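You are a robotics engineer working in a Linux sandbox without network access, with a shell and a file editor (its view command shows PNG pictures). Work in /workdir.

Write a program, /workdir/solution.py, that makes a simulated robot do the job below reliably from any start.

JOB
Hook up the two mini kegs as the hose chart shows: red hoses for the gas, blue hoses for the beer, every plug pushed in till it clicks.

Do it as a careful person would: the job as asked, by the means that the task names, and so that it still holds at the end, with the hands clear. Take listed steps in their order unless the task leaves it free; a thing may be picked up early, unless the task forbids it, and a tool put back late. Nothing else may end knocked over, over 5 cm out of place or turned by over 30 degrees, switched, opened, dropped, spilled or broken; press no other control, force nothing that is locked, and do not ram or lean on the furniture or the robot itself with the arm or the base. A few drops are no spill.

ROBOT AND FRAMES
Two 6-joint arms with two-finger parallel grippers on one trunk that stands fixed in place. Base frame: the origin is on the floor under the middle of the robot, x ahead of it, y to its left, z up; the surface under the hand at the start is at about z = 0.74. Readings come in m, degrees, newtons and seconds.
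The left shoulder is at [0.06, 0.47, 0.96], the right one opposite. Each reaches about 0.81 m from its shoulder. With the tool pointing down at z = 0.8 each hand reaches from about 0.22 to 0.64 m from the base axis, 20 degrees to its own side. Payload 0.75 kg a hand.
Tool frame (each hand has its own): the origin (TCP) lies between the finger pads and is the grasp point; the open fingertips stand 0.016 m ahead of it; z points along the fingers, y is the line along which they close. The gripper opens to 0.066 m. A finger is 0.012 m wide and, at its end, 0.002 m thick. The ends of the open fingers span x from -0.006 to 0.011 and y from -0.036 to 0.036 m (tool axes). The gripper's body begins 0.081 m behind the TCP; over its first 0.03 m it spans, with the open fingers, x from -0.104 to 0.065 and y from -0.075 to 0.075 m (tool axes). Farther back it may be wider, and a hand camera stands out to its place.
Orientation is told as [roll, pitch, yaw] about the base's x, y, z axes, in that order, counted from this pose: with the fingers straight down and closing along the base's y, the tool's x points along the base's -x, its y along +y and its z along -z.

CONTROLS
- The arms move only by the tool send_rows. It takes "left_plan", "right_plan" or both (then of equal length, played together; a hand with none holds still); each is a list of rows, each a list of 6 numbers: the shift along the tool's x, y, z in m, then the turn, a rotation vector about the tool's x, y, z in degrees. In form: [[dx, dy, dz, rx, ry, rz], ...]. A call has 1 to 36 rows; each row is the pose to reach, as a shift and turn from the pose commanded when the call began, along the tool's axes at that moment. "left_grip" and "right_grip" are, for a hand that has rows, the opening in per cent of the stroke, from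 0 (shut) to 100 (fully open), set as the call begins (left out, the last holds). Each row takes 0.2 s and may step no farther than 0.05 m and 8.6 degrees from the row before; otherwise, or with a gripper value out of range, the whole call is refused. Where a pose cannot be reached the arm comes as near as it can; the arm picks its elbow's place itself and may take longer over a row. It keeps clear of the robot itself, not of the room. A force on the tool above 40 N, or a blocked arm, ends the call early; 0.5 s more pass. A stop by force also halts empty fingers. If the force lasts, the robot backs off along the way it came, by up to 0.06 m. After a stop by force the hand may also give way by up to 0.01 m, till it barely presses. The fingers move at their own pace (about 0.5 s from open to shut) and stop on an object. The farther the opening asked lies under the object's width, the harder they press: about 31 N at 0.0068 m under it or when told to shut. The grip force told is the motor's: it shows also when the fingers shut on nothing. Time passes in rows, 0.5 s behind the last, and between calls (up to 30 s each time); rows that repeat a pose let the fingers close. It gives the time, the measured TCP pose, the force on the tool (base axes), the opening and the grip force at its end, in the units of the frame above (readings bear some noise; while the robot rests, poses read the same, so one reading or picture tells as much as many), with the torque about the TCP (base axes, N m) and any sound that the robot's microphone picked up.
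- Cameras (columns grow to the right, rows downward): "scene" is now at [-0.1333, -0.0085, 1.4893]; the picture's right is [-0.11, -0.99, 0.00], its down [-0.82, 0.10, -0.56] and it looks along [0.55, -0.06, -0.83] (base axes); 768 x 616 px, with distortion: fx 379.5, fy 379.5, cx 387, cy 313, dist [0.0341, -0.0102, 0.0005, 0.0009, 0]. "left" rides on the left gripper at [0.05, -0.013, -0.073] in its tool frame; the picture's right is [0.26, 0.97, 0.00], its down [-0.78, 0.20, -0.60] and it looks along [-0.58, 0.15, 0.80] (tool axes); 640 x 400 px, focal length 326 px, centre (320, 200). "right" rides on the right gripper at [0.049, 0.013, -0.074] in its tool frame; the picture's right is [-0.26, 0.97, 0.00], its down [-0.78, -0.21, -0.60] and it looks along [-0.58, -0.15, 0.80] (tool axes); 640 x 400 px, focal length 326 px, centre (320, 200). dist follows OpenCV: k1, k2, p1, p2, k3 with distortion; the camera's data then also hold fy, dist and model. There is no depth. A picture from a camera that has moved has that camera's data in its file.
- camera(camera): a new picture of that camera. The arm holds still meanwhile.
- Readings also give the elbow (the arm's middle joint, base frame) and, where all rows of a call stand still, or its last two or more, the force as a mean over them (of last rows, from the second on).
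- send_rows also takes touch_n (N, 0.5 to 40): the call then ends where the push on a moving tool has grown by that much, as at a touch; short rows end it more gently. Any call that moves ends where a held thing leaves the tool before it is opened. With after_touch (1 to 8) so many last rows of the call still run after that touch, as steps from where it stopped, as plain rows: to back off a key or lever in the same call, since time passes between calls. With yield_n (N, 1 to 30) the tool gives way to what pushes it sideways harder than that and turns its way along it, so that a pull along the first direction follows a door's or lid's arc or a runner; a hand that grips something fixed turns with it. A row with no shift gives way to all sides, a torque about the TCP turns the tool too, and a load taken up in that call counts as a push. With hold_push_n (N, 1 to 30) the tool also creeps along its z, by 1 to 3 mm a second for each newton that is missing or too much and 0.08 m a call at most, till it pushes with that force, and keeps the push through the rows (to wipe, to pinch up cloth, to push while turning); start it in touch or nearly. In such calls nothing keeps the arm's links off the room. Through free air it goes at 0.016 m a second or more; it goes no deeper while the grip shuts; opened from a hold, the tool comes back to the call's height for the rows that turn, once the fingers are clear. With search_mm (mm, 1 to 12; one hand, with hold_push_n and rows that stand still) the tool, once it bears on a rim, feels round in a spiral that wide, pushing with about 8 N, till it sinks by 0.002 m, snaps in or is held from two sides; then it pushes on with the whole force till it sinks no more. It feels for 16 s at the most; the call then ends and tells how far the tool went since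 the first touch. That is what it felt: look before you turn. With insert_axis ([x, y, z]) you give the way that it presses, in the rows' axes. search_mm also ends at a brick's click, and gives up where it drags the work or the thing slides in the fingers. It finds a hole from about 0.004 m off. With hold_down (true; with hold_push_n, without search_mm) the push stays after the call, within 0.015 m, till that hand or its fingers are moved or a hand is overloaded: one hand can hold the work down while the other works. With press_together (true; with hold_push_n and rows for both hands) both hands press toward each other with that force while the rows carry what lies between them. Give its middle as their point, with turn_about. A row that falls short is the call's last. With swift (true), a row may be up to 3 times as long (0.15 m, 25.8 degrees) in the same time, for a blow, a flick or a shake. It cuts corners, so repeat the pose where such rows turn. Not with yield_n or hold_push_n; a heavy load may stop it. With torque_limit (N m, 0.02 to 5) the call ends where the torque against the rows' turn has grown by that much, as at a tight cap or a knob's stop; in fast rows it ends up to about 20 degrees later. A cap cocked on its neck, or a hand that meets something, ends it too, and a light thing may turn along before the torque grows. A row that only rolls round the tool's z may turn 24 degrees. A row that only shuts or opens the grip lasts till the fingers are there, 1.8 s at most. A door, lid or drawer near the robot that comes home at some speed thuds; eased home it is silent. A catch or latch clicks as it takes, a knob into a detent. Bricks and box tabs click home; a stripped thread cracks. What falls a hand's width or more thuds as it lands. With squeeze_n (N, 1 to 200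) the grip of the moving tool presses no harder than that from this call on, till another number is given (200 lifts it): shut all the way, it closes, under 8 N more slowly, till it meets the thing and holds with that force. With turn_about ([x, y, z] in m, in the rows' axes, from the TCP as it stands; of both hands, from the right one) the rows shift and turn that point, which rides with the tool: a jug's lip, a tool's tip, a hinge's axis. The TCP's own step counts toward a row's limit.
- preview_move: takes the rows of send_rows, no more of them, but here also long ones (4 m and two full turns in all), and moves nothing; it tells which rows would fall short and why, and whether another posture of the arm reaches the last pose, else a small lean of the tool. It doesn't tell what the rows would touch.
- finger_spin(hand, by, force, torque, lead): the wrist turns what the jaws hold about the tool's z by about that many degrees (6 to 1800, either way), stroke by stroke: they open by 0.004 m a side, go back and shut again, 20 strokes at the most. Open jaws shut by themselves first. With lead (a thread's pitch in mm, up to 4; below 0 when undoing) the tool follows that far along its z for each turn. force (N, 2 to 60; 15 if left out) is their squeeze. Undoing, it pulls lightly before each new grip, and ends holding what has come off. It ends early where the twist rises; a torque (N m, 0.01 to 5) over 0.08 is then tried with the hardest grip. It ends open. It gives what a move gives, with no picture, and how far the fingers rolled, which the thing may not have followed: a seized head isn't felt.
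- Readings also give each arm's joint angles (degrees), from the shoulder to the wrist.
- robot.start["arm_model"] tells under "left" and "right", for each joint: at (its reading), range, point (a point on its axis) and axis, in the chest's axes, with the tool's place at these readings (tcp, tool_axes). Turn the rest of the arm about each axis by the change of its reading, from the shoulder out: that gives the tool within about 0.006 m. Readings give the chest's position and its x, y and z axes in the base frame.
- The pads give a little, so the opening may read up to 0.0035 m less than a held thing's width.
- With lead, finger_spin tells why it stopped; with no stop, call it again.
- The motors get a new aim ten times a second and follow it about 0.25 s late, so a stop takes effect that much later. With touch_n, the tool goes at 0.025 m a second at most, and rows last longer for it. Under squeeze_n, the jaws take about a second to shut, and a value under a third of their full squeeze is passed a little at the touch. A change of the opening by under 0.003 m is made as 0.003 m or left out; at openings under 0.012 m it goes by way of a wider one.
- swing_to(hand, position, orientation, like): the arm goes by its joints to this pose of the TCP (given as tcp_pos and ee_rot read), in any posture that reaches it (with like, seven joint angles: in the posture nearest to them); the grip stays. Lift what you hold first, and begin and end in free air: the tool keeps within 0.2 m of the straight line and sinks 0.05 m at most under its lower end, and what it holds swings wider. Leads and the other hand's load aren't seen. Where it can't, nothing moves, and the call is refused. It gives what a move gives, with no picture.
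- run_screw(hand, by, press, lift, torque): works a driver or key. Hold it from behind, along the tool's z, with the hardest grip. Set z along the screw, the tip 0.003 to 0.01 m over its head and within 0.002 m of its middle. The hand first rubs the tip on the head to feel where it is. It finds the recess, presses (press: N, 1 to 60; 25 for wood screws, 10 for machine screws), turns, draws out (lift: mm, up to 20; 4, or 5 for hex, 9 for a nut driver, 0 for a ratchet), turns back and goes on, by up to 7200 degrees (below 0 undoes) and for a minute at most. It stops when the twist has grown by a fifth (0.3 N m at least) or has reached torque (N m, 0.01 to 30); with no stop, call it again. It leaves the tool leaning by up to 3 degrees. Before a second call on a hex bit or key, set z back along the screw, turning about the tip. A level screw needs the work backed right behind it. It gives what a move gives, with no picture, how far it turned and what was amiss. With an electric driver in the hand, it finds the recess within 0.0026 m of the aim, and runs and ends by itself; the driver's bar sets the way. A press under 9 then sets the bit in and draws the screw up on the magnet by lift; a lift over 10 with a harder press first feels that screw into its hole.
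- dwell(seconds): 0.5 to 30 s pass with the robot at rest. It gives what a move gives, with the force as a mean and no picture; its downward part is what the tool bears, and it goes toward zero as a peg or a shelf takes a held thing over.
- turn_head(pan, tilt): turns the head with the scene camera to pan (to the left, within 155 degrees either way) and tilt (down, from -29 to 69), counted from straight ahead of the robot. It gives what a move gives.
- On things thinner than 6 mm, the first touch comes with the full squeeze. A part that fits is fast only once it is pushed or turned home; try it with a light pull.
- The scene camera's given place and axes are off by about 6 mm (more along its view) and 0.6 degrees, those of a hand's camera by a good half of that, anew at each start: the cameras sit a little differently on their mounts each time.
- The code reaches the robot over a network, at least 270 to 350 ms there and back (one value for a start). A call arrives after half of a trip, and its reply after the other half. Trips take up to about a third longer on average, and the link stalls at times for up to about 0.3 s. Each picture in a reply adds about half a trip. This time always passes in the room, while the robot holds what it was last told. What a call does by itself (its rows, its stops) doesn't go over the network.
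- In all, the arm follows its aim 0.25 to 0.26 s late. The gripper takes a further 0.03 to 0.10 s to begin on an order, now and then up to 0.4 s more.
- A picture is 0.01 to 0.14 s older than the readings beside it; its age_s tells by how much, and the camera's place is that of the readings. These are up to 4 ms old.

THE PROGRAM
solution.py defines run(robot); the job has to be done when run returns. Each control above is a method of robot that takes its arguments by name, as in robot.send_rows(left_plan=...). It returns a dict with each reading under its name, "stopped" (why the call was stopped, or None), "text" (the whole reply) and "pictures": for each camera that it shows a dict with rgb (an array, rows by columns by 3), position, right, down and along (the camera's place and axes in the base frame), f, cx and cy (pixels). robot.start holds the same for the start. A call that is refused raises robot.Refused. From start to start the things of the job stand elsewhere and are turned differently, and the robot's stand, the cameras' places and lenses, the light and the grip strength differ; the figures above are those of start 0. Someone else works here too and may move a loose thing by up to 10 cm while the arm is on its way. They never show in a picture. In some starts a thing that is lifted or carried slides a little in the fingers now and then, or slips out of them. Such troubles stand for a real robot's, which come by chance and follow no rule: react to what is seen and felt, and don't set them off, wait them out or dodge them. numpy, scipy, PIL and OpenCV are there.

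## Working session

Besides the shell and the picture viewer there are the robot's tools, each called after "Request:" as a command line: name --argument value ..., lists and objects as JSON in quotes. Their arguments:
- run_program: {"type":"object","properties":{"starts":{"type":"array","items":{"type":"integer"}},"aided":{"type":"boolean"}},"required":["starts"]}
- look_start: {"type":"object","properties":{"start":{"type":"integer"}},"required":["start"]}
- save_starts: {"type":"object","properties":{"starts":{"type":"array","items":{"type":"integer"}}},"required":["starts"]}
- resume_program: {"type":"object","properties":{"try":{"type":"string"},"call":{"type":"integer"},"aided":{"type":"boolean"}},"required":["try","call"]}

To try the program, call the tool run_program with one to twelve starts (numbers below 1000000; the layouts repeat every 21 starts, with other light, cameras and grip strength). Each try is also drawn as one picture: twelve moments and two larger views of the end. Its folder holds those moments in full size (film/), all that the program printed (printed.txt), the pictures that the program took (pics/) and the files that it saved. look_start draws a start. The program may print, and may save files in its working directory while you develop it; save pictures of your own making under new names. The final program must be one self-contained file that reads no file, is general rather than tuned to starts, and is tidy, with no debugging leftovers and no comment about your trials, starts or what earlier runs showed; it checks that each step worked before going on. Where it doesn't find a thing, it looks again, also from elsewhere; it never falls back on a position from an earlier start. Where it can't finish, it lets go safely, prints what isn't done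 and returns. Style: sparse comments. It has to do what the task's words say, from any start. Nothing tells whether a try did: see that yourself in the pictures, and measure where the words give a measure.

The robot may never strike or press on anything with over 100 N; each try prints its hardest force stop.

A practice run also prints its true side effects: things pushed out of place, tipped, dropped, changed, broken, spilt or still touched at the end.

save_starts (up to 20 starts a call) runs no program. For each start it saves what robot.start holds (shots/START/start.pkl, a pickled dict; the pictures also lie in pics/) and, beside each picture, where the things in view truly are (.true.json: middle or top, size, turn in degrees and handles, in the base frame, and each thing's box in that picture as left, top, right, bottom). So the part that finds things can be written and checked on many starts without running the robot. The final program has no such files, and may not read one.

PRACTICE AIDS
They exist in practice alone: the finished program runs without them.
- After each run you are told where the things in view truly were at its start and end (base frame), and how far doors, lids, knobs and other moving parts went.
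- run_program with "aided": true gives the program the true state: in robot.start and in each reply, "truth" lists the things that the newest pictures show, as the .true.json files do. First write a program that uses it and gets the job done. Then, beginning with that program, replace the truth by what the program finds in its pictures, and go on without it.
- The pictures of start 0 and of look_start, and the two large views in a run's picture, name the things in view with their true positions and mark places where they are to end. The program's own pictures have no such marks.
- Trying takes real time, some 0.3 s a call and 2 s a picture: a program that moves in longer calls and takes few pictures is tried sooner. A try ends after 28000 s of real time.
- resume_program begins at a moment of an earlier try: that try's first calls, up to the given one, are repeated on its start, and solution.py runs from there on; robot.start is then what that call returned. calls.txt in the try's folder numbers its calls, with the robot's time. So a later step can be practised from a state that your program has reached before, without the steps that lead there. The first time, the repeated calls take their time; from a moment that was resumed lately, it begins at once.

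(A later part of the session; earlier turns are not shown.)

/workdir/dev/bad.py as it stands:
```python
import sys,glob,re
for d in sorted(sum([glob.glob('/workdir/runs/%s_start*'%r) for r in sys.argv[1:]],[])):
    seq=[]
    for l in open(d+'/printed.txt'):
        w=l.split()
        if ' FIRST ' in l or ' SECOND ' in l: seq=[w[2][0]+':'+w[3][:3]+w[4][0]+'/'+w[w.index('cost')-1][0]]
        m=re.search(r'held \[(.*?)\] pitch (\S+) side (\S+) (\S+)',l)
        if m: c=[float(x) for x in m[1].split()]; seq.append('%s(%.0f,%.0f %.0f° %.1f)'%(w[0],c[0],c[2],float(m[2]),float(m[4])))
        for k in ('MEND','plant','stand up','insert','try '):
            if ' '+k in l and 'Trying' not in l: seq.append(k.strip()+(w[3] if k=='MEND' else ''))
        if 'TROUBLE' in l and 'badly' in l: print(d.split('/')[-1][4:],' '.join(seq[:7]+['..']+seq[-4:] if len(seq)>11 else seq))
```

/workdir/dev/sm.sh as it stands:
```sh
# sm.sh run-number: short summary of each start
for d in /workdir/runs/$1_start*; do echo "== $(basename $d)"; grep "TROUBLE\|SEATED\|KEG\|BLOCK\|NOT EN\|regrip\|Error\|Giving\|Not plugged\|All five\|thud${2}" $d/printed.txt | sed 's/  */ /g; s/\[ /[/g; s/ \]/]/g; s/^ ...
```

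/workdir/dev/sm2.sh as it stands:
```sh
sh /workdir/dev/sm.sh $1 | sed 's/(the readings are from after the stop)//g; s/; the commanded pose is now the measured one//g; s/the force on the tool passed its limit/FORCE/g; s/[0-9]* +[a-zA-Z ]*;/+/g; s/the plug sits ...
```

```bash
cd /workdir; ls; sh dev/sm2.sh 044; python3 dev/bad.py 044
```

```text
__pycache__
dev
pics
runs
shots
solution.py
start0
v
== 044_start22	+76 !badly; +++++++443 !badly; ++OK 
== 044_start23	++110 !the left arm 6 (left hand): the held thing left the tool; 129 !the left arm 3 (left hand): the held thing left the tool; 138 !there is no room to grasp a plug; 150 !there is no room to grasp a plug; 192 heard send_rows thud, thud; ++++++467 !a plug is not where it was; 481 !a plug is not where it was; 494 !no loose red hose was found within reach; 501 !a plug is not where it was; 514 !no loose red hose was found within reach; 519 !a plug is not where it was; if >= STOP: raise RuntimeError #D; RuntimeError ; 
== 044_start28	++++++++++OK 
== 044_start30	+88 regrip; +++++++++OK 
== 044_start31	+89 regrip; +++241 regrip; ++++++OK 
== 044_start33	++++++324 !the right arm 6 (right hand): the held thing left the tool; +++522 regrip; +OK 
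== 044_start35	+119 !badly; +171 !there is no room to grasp a plug; ++++++++OK 
== 044_start36	++++++++++OK 
== 044_start40	++++++++++OK 
== 044_start59	++++++++++OK 
start22 S:tapP/r 69(4,8 10° 0.8) MEND5.156 76(5,4 24° 0.8)
start22 F:regO/l 436(2,10 3° 0.6) MEND0.836 443(3,5 26° 0.7)
start35 S:tapP/r 101(3,10 23° 0.7) MEND5.269 108(6,6 26° 0.9) stand up 112(6,7 26° 0.8) insert 115(6,6 26° 0.8) 117(6,6 26° 0.7) 119(6,7 26° 0.8)
```

```bash
cd /workdir/dev; cat p_job.py | sed -n 1,330p
```

```text
# ---------------------------------------------------------------- the job

PARK = np.array([0.25, 0.45, 1.1])
KEG_LEEWAY = 0.035
HEAD_POSES = ((0, 48), (-14, 56), (14, 56), (0, 40))
AIM_OFFSETS = 0.001 * np.array([(-0.7, 0), (0.7, 0), (-2.2, 0), (-0.7, 1.6), (-0.7, -1.6)])


class Job:
    def __init__(self, robot):
        self.robot, self.state = robot, robot.start
        self.arms = [Arm(self, 'left'), Arm(self, 'right')]
        self.clicks = self.drags = 0
        self.sockets, self.mounts, self.filled = {}, {}, set()
        self.arm = self.held = self.colour = None
        self.tried, self.doubts, self.rests, self.rested, self.pitch = [], [], [], [], PITCH
        self.shift, self.expected = np.zeros(3), np.zeros(3)

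    def call(self, name, **arguments):
        try:
            reply = getattr(self.robot, name)(**arguments)
        except self.robot.Refused as refusal:
            raise Trouble(f'{name} was refused: {refusal}') from None
        self.clicks += any(word in str(reply.get('heard')) for word in ('snap', 'click'))
        self.state = {**self.state, **reply}
        if reply.get('heard'): self.log('heard', name, reply['heard'])  #D
        return reply

    def log(self, *what):  #D
        print('%3d %4d' % (self.robot.n, self.state['clock']), *[np.round(w, 3) if isinstance(w, (float, np.floating)) else w for w in what])  #D
  #D
    def true_plug(self, p):  #D
        return [(t['centre'], t['tilt']) for t in self.truth or [] if 'plug' in t['name'] and norm(np.array(t['centre']) - p) < 0.04]  #D
  #D
    def spy(self, camera='scene', colour=None):  #D
        reply = self.robot.spy(camera)  #D
        if reply: self.log('  spy', camera, [(t['centre'], t['tilt'], t['yaw']) for t in reply.get('truth') or [] if t['name'] == f'{self.colour} plug' and t['centre'][2] > 0.751 or not self.colour and t['name'].endswith('keg')])  #D
  #D
    def look(self, camera):
        reply = self.call('camera', camera=camera)
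        self.truth = reply.get('truth')  #D
        return View(reply['pictures'][camera], self.mounts.get(camera, np.zeros(3)))

    def room(self, arm, hose=None):
        hoses = [hose_beads(seated(self.sockets[a]), seated(self.sockets[b]))
                 for _, a, b in HOSES if a in self.filled and b in self.filled]
        if hose is not None:
            hoses.append(hose_beads(*[Part(end.centre - self.shift, end.axis) for end in hose]))
        return Room(arm, equipment_beads(self.sockets, self.filled), hoses, self.shift)

    def anchored(self, anchor, plug):
        return None if anchor is None else (seated(self.sockets[anchor] + self.shift), plug)

    # Moving about

    def travel(self, arm, pose, hose=None, grip=None, low=False):
        room, cost = self.room(arm, hose), np.inf
        if self.held is not None:
            cost, path = room.route(carry_path(arm.pose, self.held, pose), low)
        if not np.isfinite(cost):
            if self.held is not None: self.log('carry by joints')  #D
            cost, path = room.route(arm.sweep(*pose), low)
        self.log('travel', arm.side, pose[0], 'cost', cost, 'gap', min(room.gap(room.hard, *x) for x in path))  #D
        arm.trace(path, grip)

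    def park(self, arm):
        pose = PARK * [1, arm.left, 1], TOOL_DOWN
        if self.sockets and norm(arm.pose[0] - pose[0]) > 0.05:
            try:
                self.travel(arm, pose)
            except Trouble:
                self.slip_out(arm)
                raise
        if not arm.aim_known or norm(arm.pose[0] - pose[0]) > 0.05:
            arm.swing(*pose)

    def back_away(self, arm, opening, distance=0.07):
        self.held = None
        arm.relax()
        arm.grip(opening)
        p, R = arm.pose
        ways = [distance * (0.3 * UP - R[:, 2]), -0.03 * R[:, 2], 0.05 * UP, 0.02 * UP]
        arm.nudge(p + next((way for way in ways if np.isfinite(arm.strain(p + way, R))), 0), R, 0.012)
        self.arm = None

    def slip_out(self, arm):
        """Tips the hand forward and draws it back, so that a loop of hose slides off the lump on its back."""
        p, R = arm.pose
        room, azimuth = self.room(arm), bearing(np.cross(R[:, 1], UP))
        options = []
        for dip, back, up in itertools.product((105, 90, 75, 60), (0.12, 0.08, 0.04), (-0.03, 0, 0.03)):
            tipped = facing(azimuth, np.radians(dip))
            start = p + R @ LUMP - tipped @ LUMP + up * UP
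            poses = (start, tipped), (start - back * level(azimuth), tipped)
            path = between((p, R), poses[0], 0.02, 6) + between(*poses, 0.025, 6)
            cost = sum(room.cost(*pose, 0.04) for pose in poses) + 100 * max(0, BENCH + 0.08 - start[2])
            options.append((cost + (105 - dip) / 15 - 30 * back + 25 * up, path))
        for cost, path in sorted(options, key=first):
            if cost < 10 and all(np.isfinite(arm.strain(*pose)) for pose in path):
                self.log('slip out', cost, path[-1][0], path[-1][1][:, 2])  #D
                arm.trace(path)
                return

    # Finding things

    def calibrate(self, arm):
        """Finds where the hand's camera truly sits, from two pictures of the open fingers that agree."""
        fits = []
        for aside in (0.33, 0.45, 0.25, 0.39):
            arm.swing(PARK * [1, aside / PARK[1] * arm.left, 1], TOOL_DOWN)
            if arm.reading('grip_width') < 0.06:
                arm.grip(100)
            view = self.look(arm.side)
            fits.append(fit_mount(view, *arm.pose, arm.reading('grip_width')))
            self.log('mount', arm.side, fits[-1][0] * 1000, fits[-1][1])  #D
            if any(norm(fits[-1][0] - mount) < 0.0015 for mount, _ in fits[:-1]):
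                break
        self.mounts[arm.side] = max(fits, key=lambda fit: fit[1])[0]
        arm.eye = arm.eye + view.R @ self.mounts[arm.side] @ arm.pose[1]

    def survey(self):
        for pan, tilt in HEAD_POSES:
            self.call('turn_head', pan=pan, tilt=tilt)
            view = self.look('scene')
            sockets, scores = find_sockets(view)
            self.log('survey', np.round(scores, 2), *[v[:2] for v in sockets.values()])  #D
            if (np.array(scores) > [0.2, 0.15, 0.08, 0.4, 0.4]).all():
                self.sockets = sockets
                return view
        raise Trouble('the sockets were not found')

    def overviews(self):
        """Pictures of the bench from one head pose after another. The kegs stand loose, so they are followed."""
        for i, (pan, tilt) in enumerate(HEAD_POSES):
            if norm(np.subtract(self.state['head pan, tilt'], (pan, tilt))) > 2:
                self.call('turn_head', pan=pan, tilt=tilt)
            view = self.look('scene')
            kegs = find_kegs(view, self.sockets['splitter IN'], self.sockets['tap PALE'])
            for (gas, beer, score), names in zip(kegs, (SOCKETS[4:6], SOCKETS[6:8])):
                moved = max(norm(gas - self.sockets[names[0]]), norm(beer - self.sockets[names[1]]))
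                if i == 0 and score > 0.45 and moved > 0.012 + 0.012 * len(self.filled & set(names)):
                    self.log('KEG MOVED', names, moved, gas, beer)  #D
                    self.sockets.update(zip(names, (gas, beer)))
            yield view

    def bench_plugs(self, view, colour=None):
        return find_bench_plugs(view, colour or self.colour, self.sockets['splitter IN'][0] + 0.03)

    def free_end(self, view, plugs, anchor):
        """Which of the plugs is the loose one of the hose that sits in the anchor socket, if any."""
        start = self.sockets[anchor] + 0.02 * UP
        edge = level_grid((0.235, 0.236), (-0.75, 0.75), BENCH + 0.01, 0.006)[0]
        plugs = [plug for plug in plugs if norm(plug.centre - start) < HOSE_LENGTH + 0.05]
        gaps = gaps_from(view, self.colour, start, [*(plug.centre for plug in plugs), *edge])
        gaps = np.minimum(gaps - min(gaps.min(), 0.06 + gaps.min() / 2), 0.16) / 0.04
        options = [(min(gaps[len(plugs):].min() + 2, 6.5), None)]
        for doubt, plug in zip(gaps, plugs):
            doubt += 10 * max(0, 0.95 - plug.score) + max(0, 0.2 - norm((plug.centre - start)[:2])) / 0.04
            doubt += min(norm(plug.centre - self.expected) / 0.08, 2)
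            doubt += max((weight * np.clip(1.6 - norm(plug.centre - place) / 0.01, 0, 1)
                          for weight, place in self.doubts), default=0)
            options.append((doubt, plug))
        self.log('free end', [(p and p.centre[:2].round(3).tolist(), p and round(p.score, 1), round(float(d), 1)) for d, p in options], self.expected)  #D
        return min(options, key=first)[1]

    def tries_at(self, plug, arm):
        return sum(norm(plug.centre - place) < 0.02 and other is arm for place, other in self.tried)

    def sight_plug(self, arm, guess, searches, others=()):
        """The plug near the guess, unless it is rather one of the others. Each search is (radius, spread of axis)."""
        def miss(fit, plug):
            return norm(fit.centre - plug.centre) + angle(fit.axis, plug.axis) / 4000

        view, found = self.look(arm.side), []
        for radius, sd_axis in searches:
            found += [fit for fit in find_plugs(view, self.colour, *guess[:2], radius, sd_axis)
                      if fit.score > 0.5 and norm(fit.centre - guess.centre) < 1.5 * radius + 0.005
                      and all(miss(fit, guess) < miss(fit, other) for other in others)]
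            if any(fit.score > 0.65 for fit in found):
                break
        self.log('  sight', [(f.centre.round(3).tolist(), f.axis.round(2).tolist(), round(f.score, 2)) for f in found], self.true_plug(guess.centre))  #D
        return max(found, default=None, key=lambda fit: fit.score - 0.1 * miss(fit, guess) / radius)

    def check_hold(self, arm):
        """Looks how the plug sits in the fingers, and returns the picture."""
        view, (p, R) = self.look(arm.side), arm.pose
        if not 0.011 < arm.reading('grip_width') < 0.0205:
            raise Trouble('the fingers do not hold a plug')
        fit = fit_held(view, self.colour, p + R @ self.held.centre, R @ self.held.axis, R[:, 1])
        if fit.score > 0.5:
            self.held = Part((fit.centre - p) @ R, fit.axis @ R, fit.score)
        else:
            self.held = self.held._replace(score=(self.held.score + fit.score) / 2)
        self.log('  held', (self.held.centre * 1000).round(1), 'pitch %.1f side %.1f' % (held_pitch(self.held), np.degrees(self.held.axis[1])), fit.score, arm.reading('grip_width'), self.true_plug(p))  #D
        return view

    def need_good_hold(self):
        held = self.held
        placed = 26 < held_pitch(held) < 56 and 0.012 < jutting(held) < 0.028 and bite(held) > 0.003
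        if held.score < 0.42 or not placed:
            raise Trouble('the plug sits badly in the fingers')

    def sight_socket(self, arm, name, azimuth, far_end):
        """The socket's ring, told from its neighbours by the pattern that they make together."""
        colour = {socket: colour for colour, *ends in HOSES for socket in ends}
        others = [place - self.sockets[name] for other, place in self.sockets.items()
                  if other != name and other not in self.filled and colour[other] == self.colour]
        guess, room = self.sockets[name] + self.shift, self.room(arm)
        towards = (far_end - guess)[1] * arm.left > 0
        sightings = []
        for view in (0, 1, 3, 2) if towards else (1, 0, 2, 3):
            poses = {turn: lookout(guess, azimuth + turn, arm, view) for turn in np.arange(-4, 5) * 0.2}
            cost, pose = min(((room.cost(*pose) + 6 * turn ** 2, pose) for turn, pose in poses.items()), key=first)
            if cost > 10:
                continue
            # A far end that lies on the bench would swing away if the hand rose much.
            self.travel(arm, pose, low=far_end[2] < BENCH + 0.05)
            rings = [ring for ring in find_rings(self.check_hold(arm), self.colour, guess, UP, 0.1)
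                     if ring.score > 0.4 and abs(ring.centre[2] - guess[2]) < 0.035]
            for ring in rings:
                mates = sum(any(norm(mate.centre - ring.centre - step) < 0.014 for mate in rings) for step in others)
                merit = 3 * ring.score - 0.9 + 0.8 * mates - (norm(ring.centre - guess) / 0.04) ** 2
                sightings.append((merit, ring))
            self.log('  rings', [((r.centre - guess).round(3).tolist(), round(r.score, 2), round(m, 2)) for m, r in sightings])  #D
            merit, ring = max(sightings, key=first, default=(-1, None))
            if merit > 0.4 and ring.score > 0.8:
                break
        merit, ring = max(sightings, key=first, default=(-1, None))
        if merit < 0.3:
            raise Trouble(f'{name} was not seen')
        self.shift = ring.centre - self.sockets[name]
        return ring

    def sight_ring(self, arm, ring, *radii):
        view, found = self.check_hold(arm), []
        self.need_good_hold()
        for radius in radii:
            found += [fit for fit in find_rings(view, self.colour, *ring[:2], radius)
                      if fit.score > 0.45 and norm(fit.centre - ring.centre) < radius + 0.006]
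            if any(fit.score > 0.7 for fit in found):
                break
        self.log('  ring', [(r.centre, r.axis.round(3), round(r.score, 2)) for r in sorted(found, key=lambda r: -r.score)][:1])  #D
        return max(found, key=lambda fit: fit.score, default=None)

    def approach(self, arm, ring, azimuth):
        """Brings the plug over the socket look by look, till the ring is seen where it was expected."""
        room = self.room(arm)
        steep = hold_at(max(held_pitch(self.held), 39))._replace(centre=self.held.centre)
        poses = [peeking(arm, steep, ring, azimuth, 0.024, -0.003, side * 0.02 * arm.left) for side in (1, -1)]
        for cost, pose in sorted(((np.round(room.cost(*pose)), pose) for pose in poses), key=first):
            if cost < 15:
                arm.nudge(*pose)
                seen = self.sight_ring(arm, ring, 0.022)
                if seen is not None and seen.score > 0.6:
                    ring = seen
                    break
        else:
            return None
        for beyond in (0.005, 0.005, 0.008, 0.003):
            arm.nudge(*peeking(arm, self.held, ring, azimuth, 0.006 + beyond, beyond), 0.01)
            seen = self.sight_ring(arm, ring, 0.007, 0.025)
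            if seen is not None:
                settled, ring = norm(seen.centre - ring.centre) < 0.0055 and seen.score > 0.6, seen
                if settled:
                    return ring
        return None

    # Handling a plug

    def heading(self, arm, plug, anchor):
        """Which way the hand is to face: a little askew where the hose arches, so that the lump passes beside it."""
        own = bearing(plug.axis)
        if anchor is None:
            return own
        curl = wrapped(own - bearing(plug.centre - self.sockets[anchor]))
        askew = own + np.copysign(max(0.12, 0.28 - abs(curl) / 7), curl)
        room = self.room(arm, self.anchored(anchor, plug))
        return min((askew, own), key=lambda way: room.grasp(headed(plug, way), self.pitch)[0] + 4 * (way == own))

    def pick(self, arm, plug, anchor, plugs):
        """Closes in on one of the plugs look by look, grasps it and lifts it."""
        def grasp(*near):
            room = self.room(arm, self.anchored(anchor, plug))
            cost, p, R = room.grasp(headed(plug, heading, 0.42), self.pitch, *near)
            if p is not None: self.log('  grasp', arm.side, 'cost', cost, 'pitch', np.degrees(np.arcsin(plug.axis @ R[:, 2])), 'y_z', R[2, 1], 'skew', np.degrees(wrapped(heading - bearing(plug.axis))))  #D
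            if cost > limit:
                raise Trouble('there is no room to grasp a plug')
            return p, R

        def sighted(*searches):
            seen = self.sight_plug(arm, plug, searches, others)
            if seen is None:
                self.doubts.append((1 + self.tries_at(plug, arm), plug.centre))
                raise Trouble('a plug is not where it was')
            return seen

        limit, heading = min(27 + 8 * self.tries_at(plug, arm), 50), self.heading(arm, plug, anchor)
        self.tried.append((plug.centre, arm))
        others = [other for other in plugs if other.score > 0.85 and norm(other.centre - plug.centre) > 0.012]
        pose, self.arm = grasp(), arm
        self.travel(arm, backed(*pose, 0.1), self.anchored(anchor, plug), grip=100)
        seen = sighted((0.04, 15 if anchor is None else 25), (0.055, 30), (0.055, 90))
        offset = (seen.centre - plug.centre) * [1, 1, 0]
        self.expected = plug.centre
        self.doubts += [(3, other.centre) for other in others]
        plug, self.shift = seen, 0.7 * np.clip(offset, -0.02, 0.02)
        others = [other._replace(centre=other.centre + offset) for other in others]
        heading = self.heading(arm, plug, anchor)
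        pose = grasp()
        if norm(rotvec(pose[1] @ arm.pose[1].T)) > 0.4:
            self.travel(arm, backed(*pose, 0.1), self.anchored(anchor, plug))
            plug = sighted((0.025, 20))
            pose = grasp(pose[1])
        for distance, opening in ((0.05, 70), (0.022, 54), (0.008, 42 if anchor is None else 46)):
            arm.nudge(*backed(*pose, distance), distance / 2 + 0.004, opening)
            plug = sighted((0.013, 12), (0.035, 20))
            if anchor is None:
                heading = bearing(plug.axis)
            pose = grasp(pose[1], 0.3 if distance > 0.03 else 0.06)
        lead = np.zeros(3)
        for look in range(8):
            # The back of the hand may bear on an arching hose and shove its plug ahead.
            arm.nudge(pose[0] + lead, pose[1], 0.008)
            seen = self.sight_plug(arm, plug, ((0.012, 10), (0.04, 20)), others) or plug
            forward = unit(seen.axis * [1, 1, 0])
            slid, plug = (seen.centre - plug.centre) @ forward, seen
            lead = forward * min(slid, 0.015) * (slid > 0.006)
            pose = grasp(pose[1], 0.04)
```

```bash
cd /workdir/dev; cat p_job.py | sed -n 330,760p
```

```text
            pose = grasp(pose[1], 0.04)
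            if norm(pose[0] - arm.pose[0]) < 0.0028 + 0.0003 * look:
                break
        p, R = arm.pose
        arm.grip(0)
        self.log('  shut', arm.reading('grip_width') * 1000, (p - pose[0]) @ R * 1000)  #D
        if not 0.0135 < arm.reading('grip_width') < 0.0205:
            raise Trouble('the fingers did not close on the plug alone')
        self.held = Part(GRASP_POINT, unit(plug.axis @ R * [1, 0, 1]), 0.0)
        self.rests.append((12, plug._replace(centre=plug.centre - self.shift)))
        way = np.zeros(3) if anchor is None else unit((self.sockets[anchor] - p) * [1, 1, 0])
        arm.rise(0.06 * UP + 0.01 * way, 0.012)
        self.check_hold(arm)

    def mend_hold(self, arm, anchor):
        """If the plug was taken too square or too shallow, presses it to the bench in a light grip to set it right."""
        if self.held.score > 0.5 and (held_pitch(self.held) < 30 or bite(self.held) < 0.004):
            room, options = self.room(arm), []
            holds = np.linspace([*self.held.centre, held_pitch(self.held)], [*GRASP_POINT, min(self.pitch, 42)], 12)
            for (wait, rest), turn in itertools.product(self.rests, (0, -0.5, 0.5, -1, 1)):
                centre = rest.centre * [1, 1, 0] + (BENCH + 0.009) * UP
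                if anchor is not None:
                    centre += 0.02 * unit((self.sockets[anchor] - centre) * [1, 1, 0])
                poses = [laying(centre, bearing(rest.axis) + turn, hold[3], hold[:3]) for hold in holds]
                cost = sum(room.cost(*poses[i], 0.035, weight=42) for i in (0, -1)) + 5 * norm(centre - arm.pose[0])
                options.append((wait + cost + 2 * abs(abs(turn) - 0.5 * (anchor is not None)), poses))
            cost, poses = min(options, key=first)
            self.log('MEND', cost, poses[-1][0], poses[-1][1][:, 2])  #D
            if cost < 25:
                p, R = poses[0]
                self.travel(arm, (p + 0.05 * UP, R))
                arm.nudge(p - 0.003 * UP, R, 0.007)
                sink = (max(arm.pose[0][2] - p[2], -0.004) - 0.007) * UP
                self.log('  touched', arm.pose[0] - p, arm.reading('wrist_force'))  #D
                arm.grip(0, squeeze=8)
                self.log('  light', arm.reading('grip_width') * 1000, arm.reading('grasp_force'))  #D
                arm.trace([(p + sink, R) for p, R in poses])
                self.log('  pressed', arm.pose[0] - poses[-1][0], arm.reading('wrist_force'))  #D
                arm.grip(0)
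                self.log('  firm', arm.reading('grip_width') * 1000, arm.reading('grasp_force'))  #D
                arm.rise(0.06 * UP, 0.012)
                self.held = hold_at(holds[-1, 3] - 3)._replace(score=0.0)
                self.check_hold(arm)
        self.need_good_hold()

    def stand_up(self, arm, anchor):
        """Raises the plug and tips it towards upright, so that the hand cannot scoop up the hose when it turns."""
        p, R = arm.pose
        room, hose = self.room(arm), -R @ self.held.axis
        way = (p - self.sockets[anchor]) * [1, 1, 0]
        options = []
        for short, radius, height in itertools.product((15, 25, 35, 45), (0.27, 0.24, 0.3), (0.2, 0.15)):
            turn = rot(unit(np.cross(hose, UP)) * np.radians(max(0, angle(hose, UP) - short)))
            tip = self.sockets[anchor] * [1, 1, 0] + min(radius, norm(way)) * unit(way) + (BENCH + height) * UP
            pose = holding(self.held, tip, turn @ R)
            options.append((room.cost(*pose, 0.05) + short / 10 - 10 * height + 10 * abs(radius - 0.27), pose))
        cost, pose = min(options, key=first)
        self.log('stand up', cost, angle(-pose[1] @ self.held.axis, UP))  #D
        if cost < 12:
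            self.travel(arm, pose)
            self.spy()  #D

    def plant(self, arm, spot):
        """Lifts the hose till its far plug dangles, and sets that plug down beyond the spot, to be dragged there."""
        cost, pose = dangling(arm, self.held, spot)
        self.log('plant', cost, spot.centre)  #D
        if pose is None:
            raise Trouble('the far end of the hose cannot be laid out')
        self.travel(arm, pose)
        arm.send([arm.aim] * 5)
        self.spy()  #D
        p, R = pose
        steps = [p - 0.09 * UP - back * unit(spot.axis * [1, 1, 0]) for back in (0.08, 0.04, 0)]
        arm.nudge(next((step for step in steps if np.isfinite(arm.strain(step, R))), p), R)
        self.spy()  #D

    def put_down(self, arm):
        arm.relax()
        arm.rise(0.03 * UP, 0.006)
        room, options = self.room(arm), []
        for wait, plug in self.rests:
            wait += 3 * sum(norm(plug.centre - place) < 0.05 for place in self.rested)
            for axis in (plug.axis, unit(plug.axis * [1, 1, 0])):
                cost, _, R = room.grasp(Part(plug.centre, axis), min(held_pitch(self.held), PITCH))
                options.append((wait + cost, R, Part(plug.centre, axis)))
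        cost, R, plug = min(options, key=first)
        self.log('put down', cost, plug.centre)  #D
        if not np.isfinite(cost):
            raise Trouble('there is no room to put the plug down')
        R = turn_onto(R @ self.held.axis, plug.axis) @ R
        p = plug.centre - R @ self.held.centre
        self.expected = plug.centre
        self.rested.append(plug.centre)
        self.travel(arm, (p + 0.07 * UP, R))
        arm.nudge(p + 0.008 * UP, R, 0.01)
        self.back_away(arm, 60)

    def drag(self, view, anchor, spots):
        """Pinches the hose of a plug that cannot be seen or taken, and swings it round to a better place."""
        socket, options = self.sockets[anchor], []
        middle = socket * [1, 1, 0] + (BENCH + 0.03) * UP
        radii, ways = np.arange(0.38, 0.15, -0.025), circle(1, 360)[95:266]
        places = middle + radii[:, None, None] * ways
        gaps = gaps_from(view, self.colour, socket + 0.02 * UP, places.reshape(-1, 3)).reshape(len(radii), -1)
        for i, arm, flip, dip in itertools.product(range(2, len(radii)), self.arms, (0, np.pi), (1.57, 1.1)):
            def pinch(azimuth, radius, height):
                return middle + radius * level(azimuth) + (height - 0.03) * UP, facing(azimuth + flip, dip)

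            room, start = self.room(arm), bearing(ways[gaps[i].argmin()])
            grip = pinch(start, radii[i], 0.022)
            cost = (gaps[i].min() + gaps[i - 2].min() - 2 * gaps.min()) / 0.02 - 25 * radii[i] + 3 * (dip < 1.5)
            cost += room.cost(*grip, weight=30) + 50 * (grip[0][0] < 0.26) + 3 * self.tries_at(Part(grip[0], UP), arm)
            for wait, spot in spots[:8] if cost < 40 else []:
                turn = wrapped(bearing(spot.axis) - start)
                turns = np.linspace(0, turn, 2 + int(abs(turn) / 0.2))
                path = [grip, *(pinch(start + t, radii[i] - 0.03, 0.1) for t in turns)]
                path.append(pinch(start + turn, radii[i] - 0.02, 0.035))
                bother = wait + room.cost(*path[-2]) + room.cost(*path[-1]) + abs(turn) + 20 * max(0, 0.35 - abs(turn))
                options.append((cost + bother, arm, path, spot))
        cost, arm, path, spot = min(options, key=first, default=[np.inf] * 4)
        if gaps.min() > 0.3 or cost > 40:
            raise Trouble('the loose end of a hose was not found')
        self.log('DRAG', arm.side, cost, gaps.min(), path[0][0], path[-1][0])  #D
        self.arm = arm
        self.tried.append((path[0][0], arm))
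        self.travel(arm, backed(*path[0], 0.12), grip=100)
        self.spy(arm.side)  #D
        arm.nudge(*path[0])
        self.spy(arm.side)  #D
        arm.grip(0)
        self.log('  pinched', arm.reading('grip_width'))  #D
        if arm.reading('grip_width') < 0.0005:
            raise Trouble('the fingers missed the hose')
        arm.trace([pose for a, b in zip([arm.pose] + path[1:], path[1:]) for pose in between(a, b, 0.015, 4)])
        self.spy()  #D
        self.expected = spot.centre
        self.back_away(arm, 60)

    def depth(self, arm, ring):
        p, R = arm.pose
        return (ring.centre - p - R @ tip_of(self.held)) @ ring.axis

    def enter(self, arm, ring, azimuth):
        """Works the tip into the socket as far as the catch, and gives the ring as last seen; None if it fails."""
        def over(height, offset=(0, 0)):
            forward = unit(np.cross(level(azimuth + np.pi / 2), ring.axis))
            tip = ring.centre + height * ring.axis + offset[0] * forward + offset[1] * np.cross(ring.axis, forward)
            return holding(self.held, tip, upright(self.held, azimuth, ring.axis))

        clicks = self.clicks
        for offset in AIM_OFFSETS:
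            arm.nudge(*over(0.006, offset), 0.005)
            ring = self.sight_ring(arm, ring, 0.005) or ring
            for height in (0.004, 0.001, -0.002):
                if height < 0: pre = (arm.pose[0] - over(0)[0]) @ rot(UP * azimuth) * 1000  #D
                arm.nudge(*over(height, offset))
            if self.depth(arm, ring) < -0.005:
                self.log('  BLOCKED', self.depth(arm, ring) * 1000)  #D
                break
            arm.press(-ring.axis, 10, 3)
            self.log('  try', offset * 1000, 'pre', pre.round(1), 'end', ((arm.pose[0] - over(0)[0]) @ rot(UP * azimuth) * 1000).round(1), arm.reading('wrist_force'))  #D
            if 0.0028 < self.depth(arm, ring) < 0.006:
                arm.press(-ring.axis, 13, 2)
            arm.relax()
            self.check_hold(arm)
            self.log('  depth', self.depth(arm, ring) * 1000)  #D
            if 0.0045 < self.depth(arm, ring) < 0.015 or self.clicks > clicks:
                return ring
            arm.rise((0.009 + self.depth(arm, ring)) * ring.axis, 0.003)
        arm.rise(0.03 * ring.axis, 0.006)
        return None

    def straighten(self, arm, ring, azimuth, held, leeway):
        """Stands the plug upright about the part of its stem that is in the socket."""
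        p, R = arm.pose
        deep = self.depth(arm, ring) / 2
        tip = p + R @ (tip_of(self.held) - deep * self.held.axis) - deep * ring.axis
        self.log('  lean', (np.degrees(-R @ self.held.axis - ring.axis) @ rot(UP * azimuth)).round(1), 'hole', ((tip - ring.centre) @ rot(UP * azimuth) * 1000).round(1))  #D
        if norm(np.cross(tip - ring.centre, ring.axis)) > leeway:
            raise Trouble('the plug is beside its socket')
        arm.nudge(*holding(held, tip, upright(held, azimuth, ring.axis)))

    def push_home(self, arm, ring, azimuth):
        """Presses the plug in till it clicks, and takes it anew whenever it sits low or askew in the fingers."""
        clicks, leeway = self.clicks, 0.0065
        for force, sway in ((16, 0), (18, 2.5), (20, 4), (24, 2), (24, 4), (28, 3)):
            if jutting(self.held) < 0.017 or abs(held_pitch(self.held) - self.pitch) > (10 if force > 18 else 16):
                self.log('  regrip')  #D
                higher = hold_at(self.pitch)._replace(centre=GRASP_POINT + 0.002 * hold_at(self.pitch).axis)
                arm.grip(40)
                self.straighten(arm, ring, azimuth, higher, leeway)
                arm.grip(0)
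                self.held, leeway = higher, 0.012
                self.check_hold(arm)
            self.straighten(arm, ring, azimuth, self.held, leeway)
            p0 = arm.pose[0]  #D
            arm.press(-ring.axis, force, 3, sway)
            self.log('  push', force, ((arm.pose[0] - p0) @ rot(UP * azimuth) * 1000).round(1), arm.reading('wrist_force'))  #D
            if self.clicks > clicks:
                return
            arm.relax()
            self.check_hold(arm)
        raise Trouble('the plug does not click')

    def plug_in(self, arm, name, far_end):
        socket, clicks = self.sockets[name], self.clicks
        dislike = fouling(far_end - socket)
        for _ in range(3):
            self.shift = arm.likely_shift(socket)
            costs = self.room(arm).insertion(socket + self.shift, self.held) + dislike
            ring = self.sight_socket(arm, name, AZIMUTHS[costs.argmin()], far_end)
            self.spy()  #D
            self.need_good_hold()
            costs = self.room(arm).insertion(ring.centre, self.held) + dislike
            azimuth = AZIMUTHS[costs.argmin()]
            self.log('insert', name, arm.side, 'cost', costs.min(), 'az', np.degrees(azimuth))  #D
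            if costs.min() > 25:
                raise Trouble(f'there is no room for the hand at {name}')
            ring = self.approach(arm, ring, azimuth)
            ring = ring and self.enter(arm, ring, azimuth)
            if ring:
                break
            self.log('NOT ENTERED')  #D
            dislike += 3 * np.exp(-((AZIMUTHS - azimuth) / 0.2) ** 2)
        else:
            raise Trouble(f'the plug does not go into {name}')
        self.spy()  #D
        if self.clicks == clicks:
            self.push_home(arm, ring, azimuth)
        self.filled.add(name)
        arm.shifts.append((socket, self.shift))
        self.log('SEATED', name)  #D
        self.back_away(arm, 45, 0.03)
        self.slip_out(arm)
        self.spy()  #D

    # Choosing what to do

    def spots(self, view, socket, partner):
        """Places where the loose end of a hose in this socket could wait, as (cost, plug), best first."""
        place, goal = self.sockets[socket], self.sockets[partner]
        free = ndimage.distance_transform_edt(cv2.blur(np.maximum(*view.colour.values()), (3, 3)) < 0.3)
        plugs = [plug for colour in view.colour for plug in self.bench_plugs(view, colour) if plug.score > 0.8]
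        rooms = [self.room(arm) for arm in self.arms]
        costs = [min(room.best_pitch(goal)[1] + fouling(place - goal)) for room in rooms]
        reach = 0.33 if place[2] > 0.86 else 0.375

        def lying(turn, radius):
            way = -level(np.radians(turn))
            return Part(place * [1, 1, 0] + radius * way + (BENCH + 0.013) * UP, nose_down(way, place))

        options = []
        for turn, radius in itertools.product((-68, -58, -48, -38, -26, 26, 38, 48, 58, 68), (reach, reach - 0.03)):
            plug = lying(turn, radius)
            if not self.sockets['tap STOUT'][1] < plug.centre[1] < self.sockets['regulator OUT'][1] + 0.1:
                continue
            # The plug trails behind the hand, which mostly leaves it nearer to the equipment than planned.
            landings = [lying(turn + np.sign(turn) * miss, radius - 0.015) for miss in (-4, 5, 14)]
            cost = min((cost + np.mean([min(room.grasp(landing)[0], 24) for landing in landings])
                        for room, cost in zip(rooms, costs) if cost < 20), default=np.inf)
            cost += ((abs(turn) - 50) / 20) ** 2 + 10 * (reach - radius) + max(0, (0.34 - plug.centre[0]) / 0.04) ** 2
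            cost += 2 * (plug.axis[1] * (goal - place)[1] < 0 and 'OUT' not in socket + partner)
            clearance = sample(free, view.project(plug.centre[None]))[0] * view.depth(plug.centre) / view.f
            cost += max(0, 1 - clearance / 0.03)
            cost += sum(3 * max(0, 1 - norm(other.centre - plug.centre) / 0.08) for other in plugs)
            options.append((cost, plug))
        return sorted(options, key=first)

    def crowding(self, view, plug):
        """How much hose lies where the fingers would come down beside a plug."""
        side = unit(np.cross(UP, plug.axis))
        places = np.array([plug.centre + s * plug.axis + t * side for s in (-0.008, 0, 0.008)
                           for t in (-0.024, -0.019, 0.019, 0.024)])
        return sample(np.maximum(*view.colour.values()), view.project(places)).mean()

    def rests_for(self, view, plug, carrier, ways):
        """Places to lay a loose hose's plug down, as (cost, plug): drawn out, and handy for an arm that can go on."""
        tail, rooms = plug.centre - HOSE_LENGTH * plug.axis, {arm: self.room(arm) for arm in self.arms}
        xs = np.arange(0.3, self.sockets['splitter IN'][0] - 0.14, 0.035)
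        ys = np.arange(self.sockets['tap STOUT'][1] - 0.08, self.sockets['regulator OUT'][1] + 0.1, 0.04)
        rests = []
        for x, y in itertools.product(xs, ys):
            rest = Part(np.array([x, y, BENCH + 0.009]), level(np.copysign(np.pi / 2, y - tail[1])))
            pose = laying(rest.centre, bearing(rest.axis), PITCH)
            costs = {arm: min(30, room.cost(*pose, 0.05, weight=42)) for arm, room in rooms.items()}
            cost = min(costs[arm] + bother + 4 * (rest.axis[1] * spot.axis[1] > 0) for bother, arm, _, spot in ways)
            cost += 30 * max(0, HOSE_LENGTH + 0.06 - norm(rest.centre - tail)) + 8 * norm(rest.centre - plug.centre)
            rests.append((cost + costs[carrier] / 2 + 8 * self.crowding(view, rest), rest))
        rests.sort(key=first)
        return [(cost - rests[0][0], rest) for cost, rest in rests[:10]]

    def openings(self, view, ends):
        """The ways to begin with a hose, as (cost, arm, socket, spot for its other end)."""
        for name, partner in (ends, ends[::-1]):
            spots = self.spots(view, name, partner)
            dislike = 2 * ('BEER' in name) + ('splitter' in name)
            for arm in self.arms:
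                pitch, reach = self.room(arm).best_pitch(self.sockets[name])
                for wait, spot in spots:
                    cost = wait + dislike + min(reach + fouling(spot.axis))
                    if wait < spots[0][0] + 10 and np.isfinite(cost):
                        yield cost + dangling(arm, hold_at(pitch - 3), spot)[0], arm, name, spot

    def first_end(self, ends):
        """Plugs any loose hose into one of the two sockets, or first moves one to where it is easier to take."""
        for view in self.overviews():
            plugs = [Part(centre, unit(axis * [1, 1, 0]), score) for centre, axis, score in self.bench_plugs(view)]
            grasps = [(self.room(arm).grasp(plug)[0] + 12 * self.crowding(view, plug) + 3 * self.tries_at(plug, arm)
                       + 30 * max(0, 0.95 - plug.score), arm, plug) for arm in self.arms for plug in plugs]
            easiest = min(grasps, key=first, default=[np.inf])
            if np.isfinite(easiest[0]):
                break
        else:
            raise Trouble(f'no loose {self.colour} hose was found within reach')
        ways = sorted((way for way in self.openings(view, ends) if np.isfinite(way[0])), key=first)
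        if not ways:
            raise Trouble(f'neither {ends[0]} nor {ends[1]} can be reached')
        options = [(cost + bother + 5 * (plug.axis[1] * spot.axis[1] > 0), arm, plug, name, spot)
                   for cost, arm, plug in grasps for bother, taker, name, spot in ways
                   if taker is arm and cost < max(easiest[0] + 8, 16)]
        options.append((easiest[0] + ways[0][0] + 20, *easiest[1:], None, None))
        cost, arm, plug, name, spot = min(options, key=first)
        self.log('FIRST', name or 'TIGHT move', arm.side, 'cost', cost, easiest[0], plug.centre, plug.axis, 'spot', spot and spot.centre)  #D
        self.pitch = PITCH if name is None else self.room(arm).best_pitch(self.sockets[name])[0]
        self.rests = self.rests_for(view, plug, arm, ways)
        self.pick(arm, plug, None, plugs)
        if name is not None:
            self.mend_hold(arm, None)
            self.expected, self.doubts = spot.centre, [(7, other.centre) for other in plugs]
            self.plant(arm, spot)
            self.plug_in(arm, name, spot.centre)

    def second_end(self, anchor, name):
        """Plugs in the other end, or moves it first to where an arm that reaches the socket can take it."""
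        for view in self.overviews():
            plugs = self.bench_plugs(view)
            plug = self.free_end(view, plugs, anchor)
            if plug is not None:
                break
        self.rests = self.spots(view, anchor, name)[:8]
        options = []
        if plug is not None:
            heading, outward = unit(np.array([plug.axis, plug.centre - self.sockets[anchor]]) * [1, 1, 0])
            way = unit(np.copysign(2, heading @ outward) * heading + outward)
            plug = Part(plug.centre, nose_down(way, self.sockets[anchor]))
            holds = [self.room(arm).best_pitch(self.sockets[name]) for arm in self.arms]
            easiest = min(costs.min() for _, costs in holds)
            for arm, (pitch, costs) in zip(self.arms, holds):
                cost = self.room(arm, self.anchored(anchor, plug)).grasp(plug, pitch)[0] + 4 * self.tries_at(plug, arm)
                options.append((cost + min(costs.min() - easiest, 9), costs.min() < max(18, easiest + 1), arm, pitch))
        cost, reaches, arm, self.pitch = min(options, key=first, default=(np.inf, False, None, PITCH))
        if plug is not None: self.log('SECOND', name, arm.side, 'cost', cost, reaches, plug.centre)  #D
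        if cost > 15 + 5 * self.drags:
            self.drags += 1
            self.drag(view, anchor, self.rests)
            self.doubts += [(4, other.centre) for other in plugs]
            return
        self.pick(arm, plug, anchor, plugs)
        if reaches:
            self.mend_hold(arm, anchor)
            self.stand_up(arm, anchor)
            self.plug_in(arm, name, self.sockets[anchor])

    def clear_hands(self):
        """Lays down what a hand still holds, and parks both arms."""
        for attempt in range(3):
            try:
                if self.held is not None and self.arm.reading('grip_width') > 0.004 and attempt < 2:
                    self.put_down(self.arm)
                elif self.arm is not None:
                    self.back_away(self.arm, 60)
            except Trouble as trouble:
                print('Trying again:', trouble)
                self.log('TROUBLE in recovery', trouble)  #D
        for arm in self.arms:
            self.park(arm)
        self.shift = np.zeros(3)

    def prepare(self):
        """Finds the sockets, and eases a keg back off any hose that it stands on, as the hose would drag it along."""
        view = self.survey()
        for names in (SOCKETS[4:6], SOCKETS[6:8]):
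            keg = home = np.mean([self.sockets[name] for name in names], 0)
            depth = 0.005
            while depth < 0.06 and norm(keg - home) < KEG_LEEWAY - 0.004 and stands_on_hose(view, keg):
                try:
                    self.shove(home, depth)
                except Trouble as trouble:
                    print('Trying again:', trouble)
                    self.log('TROUBLE', trouble)  #D
                self.clear_hands()
                view = self.survey()
                keg = np.mean([self.sockets[name] for name in names], 0)
                depth += min(0.013, KEG_LEEWAY - norm(keg - home))
                self.log('keg', keg - home, stands_on_hose(view, keg))  #D

    def shove(self, keg, depth):
        """Pushes low on a keg's wall with the open fingertips, this far beyond where the wall stood at first."""
        options = []
        for arm, azimuth, dip in itertools.product(self.arms, (0, -0.15, 0.15, -0.3, 0.3), (0.55, 0.7, 0.85)):
            R = facing(azimuth, dip)
            wall = keg * [1, 1, 0] - 0.06 * level(azimuth) + (BENCH + 0.06) * UP - 0.016 * R[:, 2]
            cost = self.room(arm).cost(wall - 0.05 * level(azimuth), R) + 10 * abs(azimuth) + dip
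            options.append((cost, arm, wall, level(azimuth), R))
        cost, arm, wall, way, R = min(options, key=first)
        self.log('SHOVE', arm.side, cost, wall, way, R[:, 2], depth)  #D
        if cost > 12:
            raise Trouble('there is no room to ease a keg off a hose')
        self.arm = arm
        self.travel(arm, (wall - 0.05 * way + 0.05 * UP, R), grip=100)
        arm.nudge(wall - 0.03 * way, R)
        self.spy(arm.side)  #D
        arm.nudge(wall + depth * way, R, 0.003)
        self.log('  shoved', arm.pose[0] - wall, arm.reading('wrist_force'))  #D
        self.spy()  #D
        self.back_away(arm, 100)

    def connect(self, colour, *ends):
        self.colour, self.tried, self.rested, self.drags = colour, [], [], 0
        for _ in range(14):
            todo = [name for name in ends if name not in self.filled]
            try:
                self.clear_hands()
                if not todo:
                    return
                if len(todo) == 2:
                    self.first_end(ends)
                else:
                    self.second_end(ends[ends[0] == todo[0]], todo[0])
            except Trouble as trouble:
                print('Trying again:', trouble)
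```

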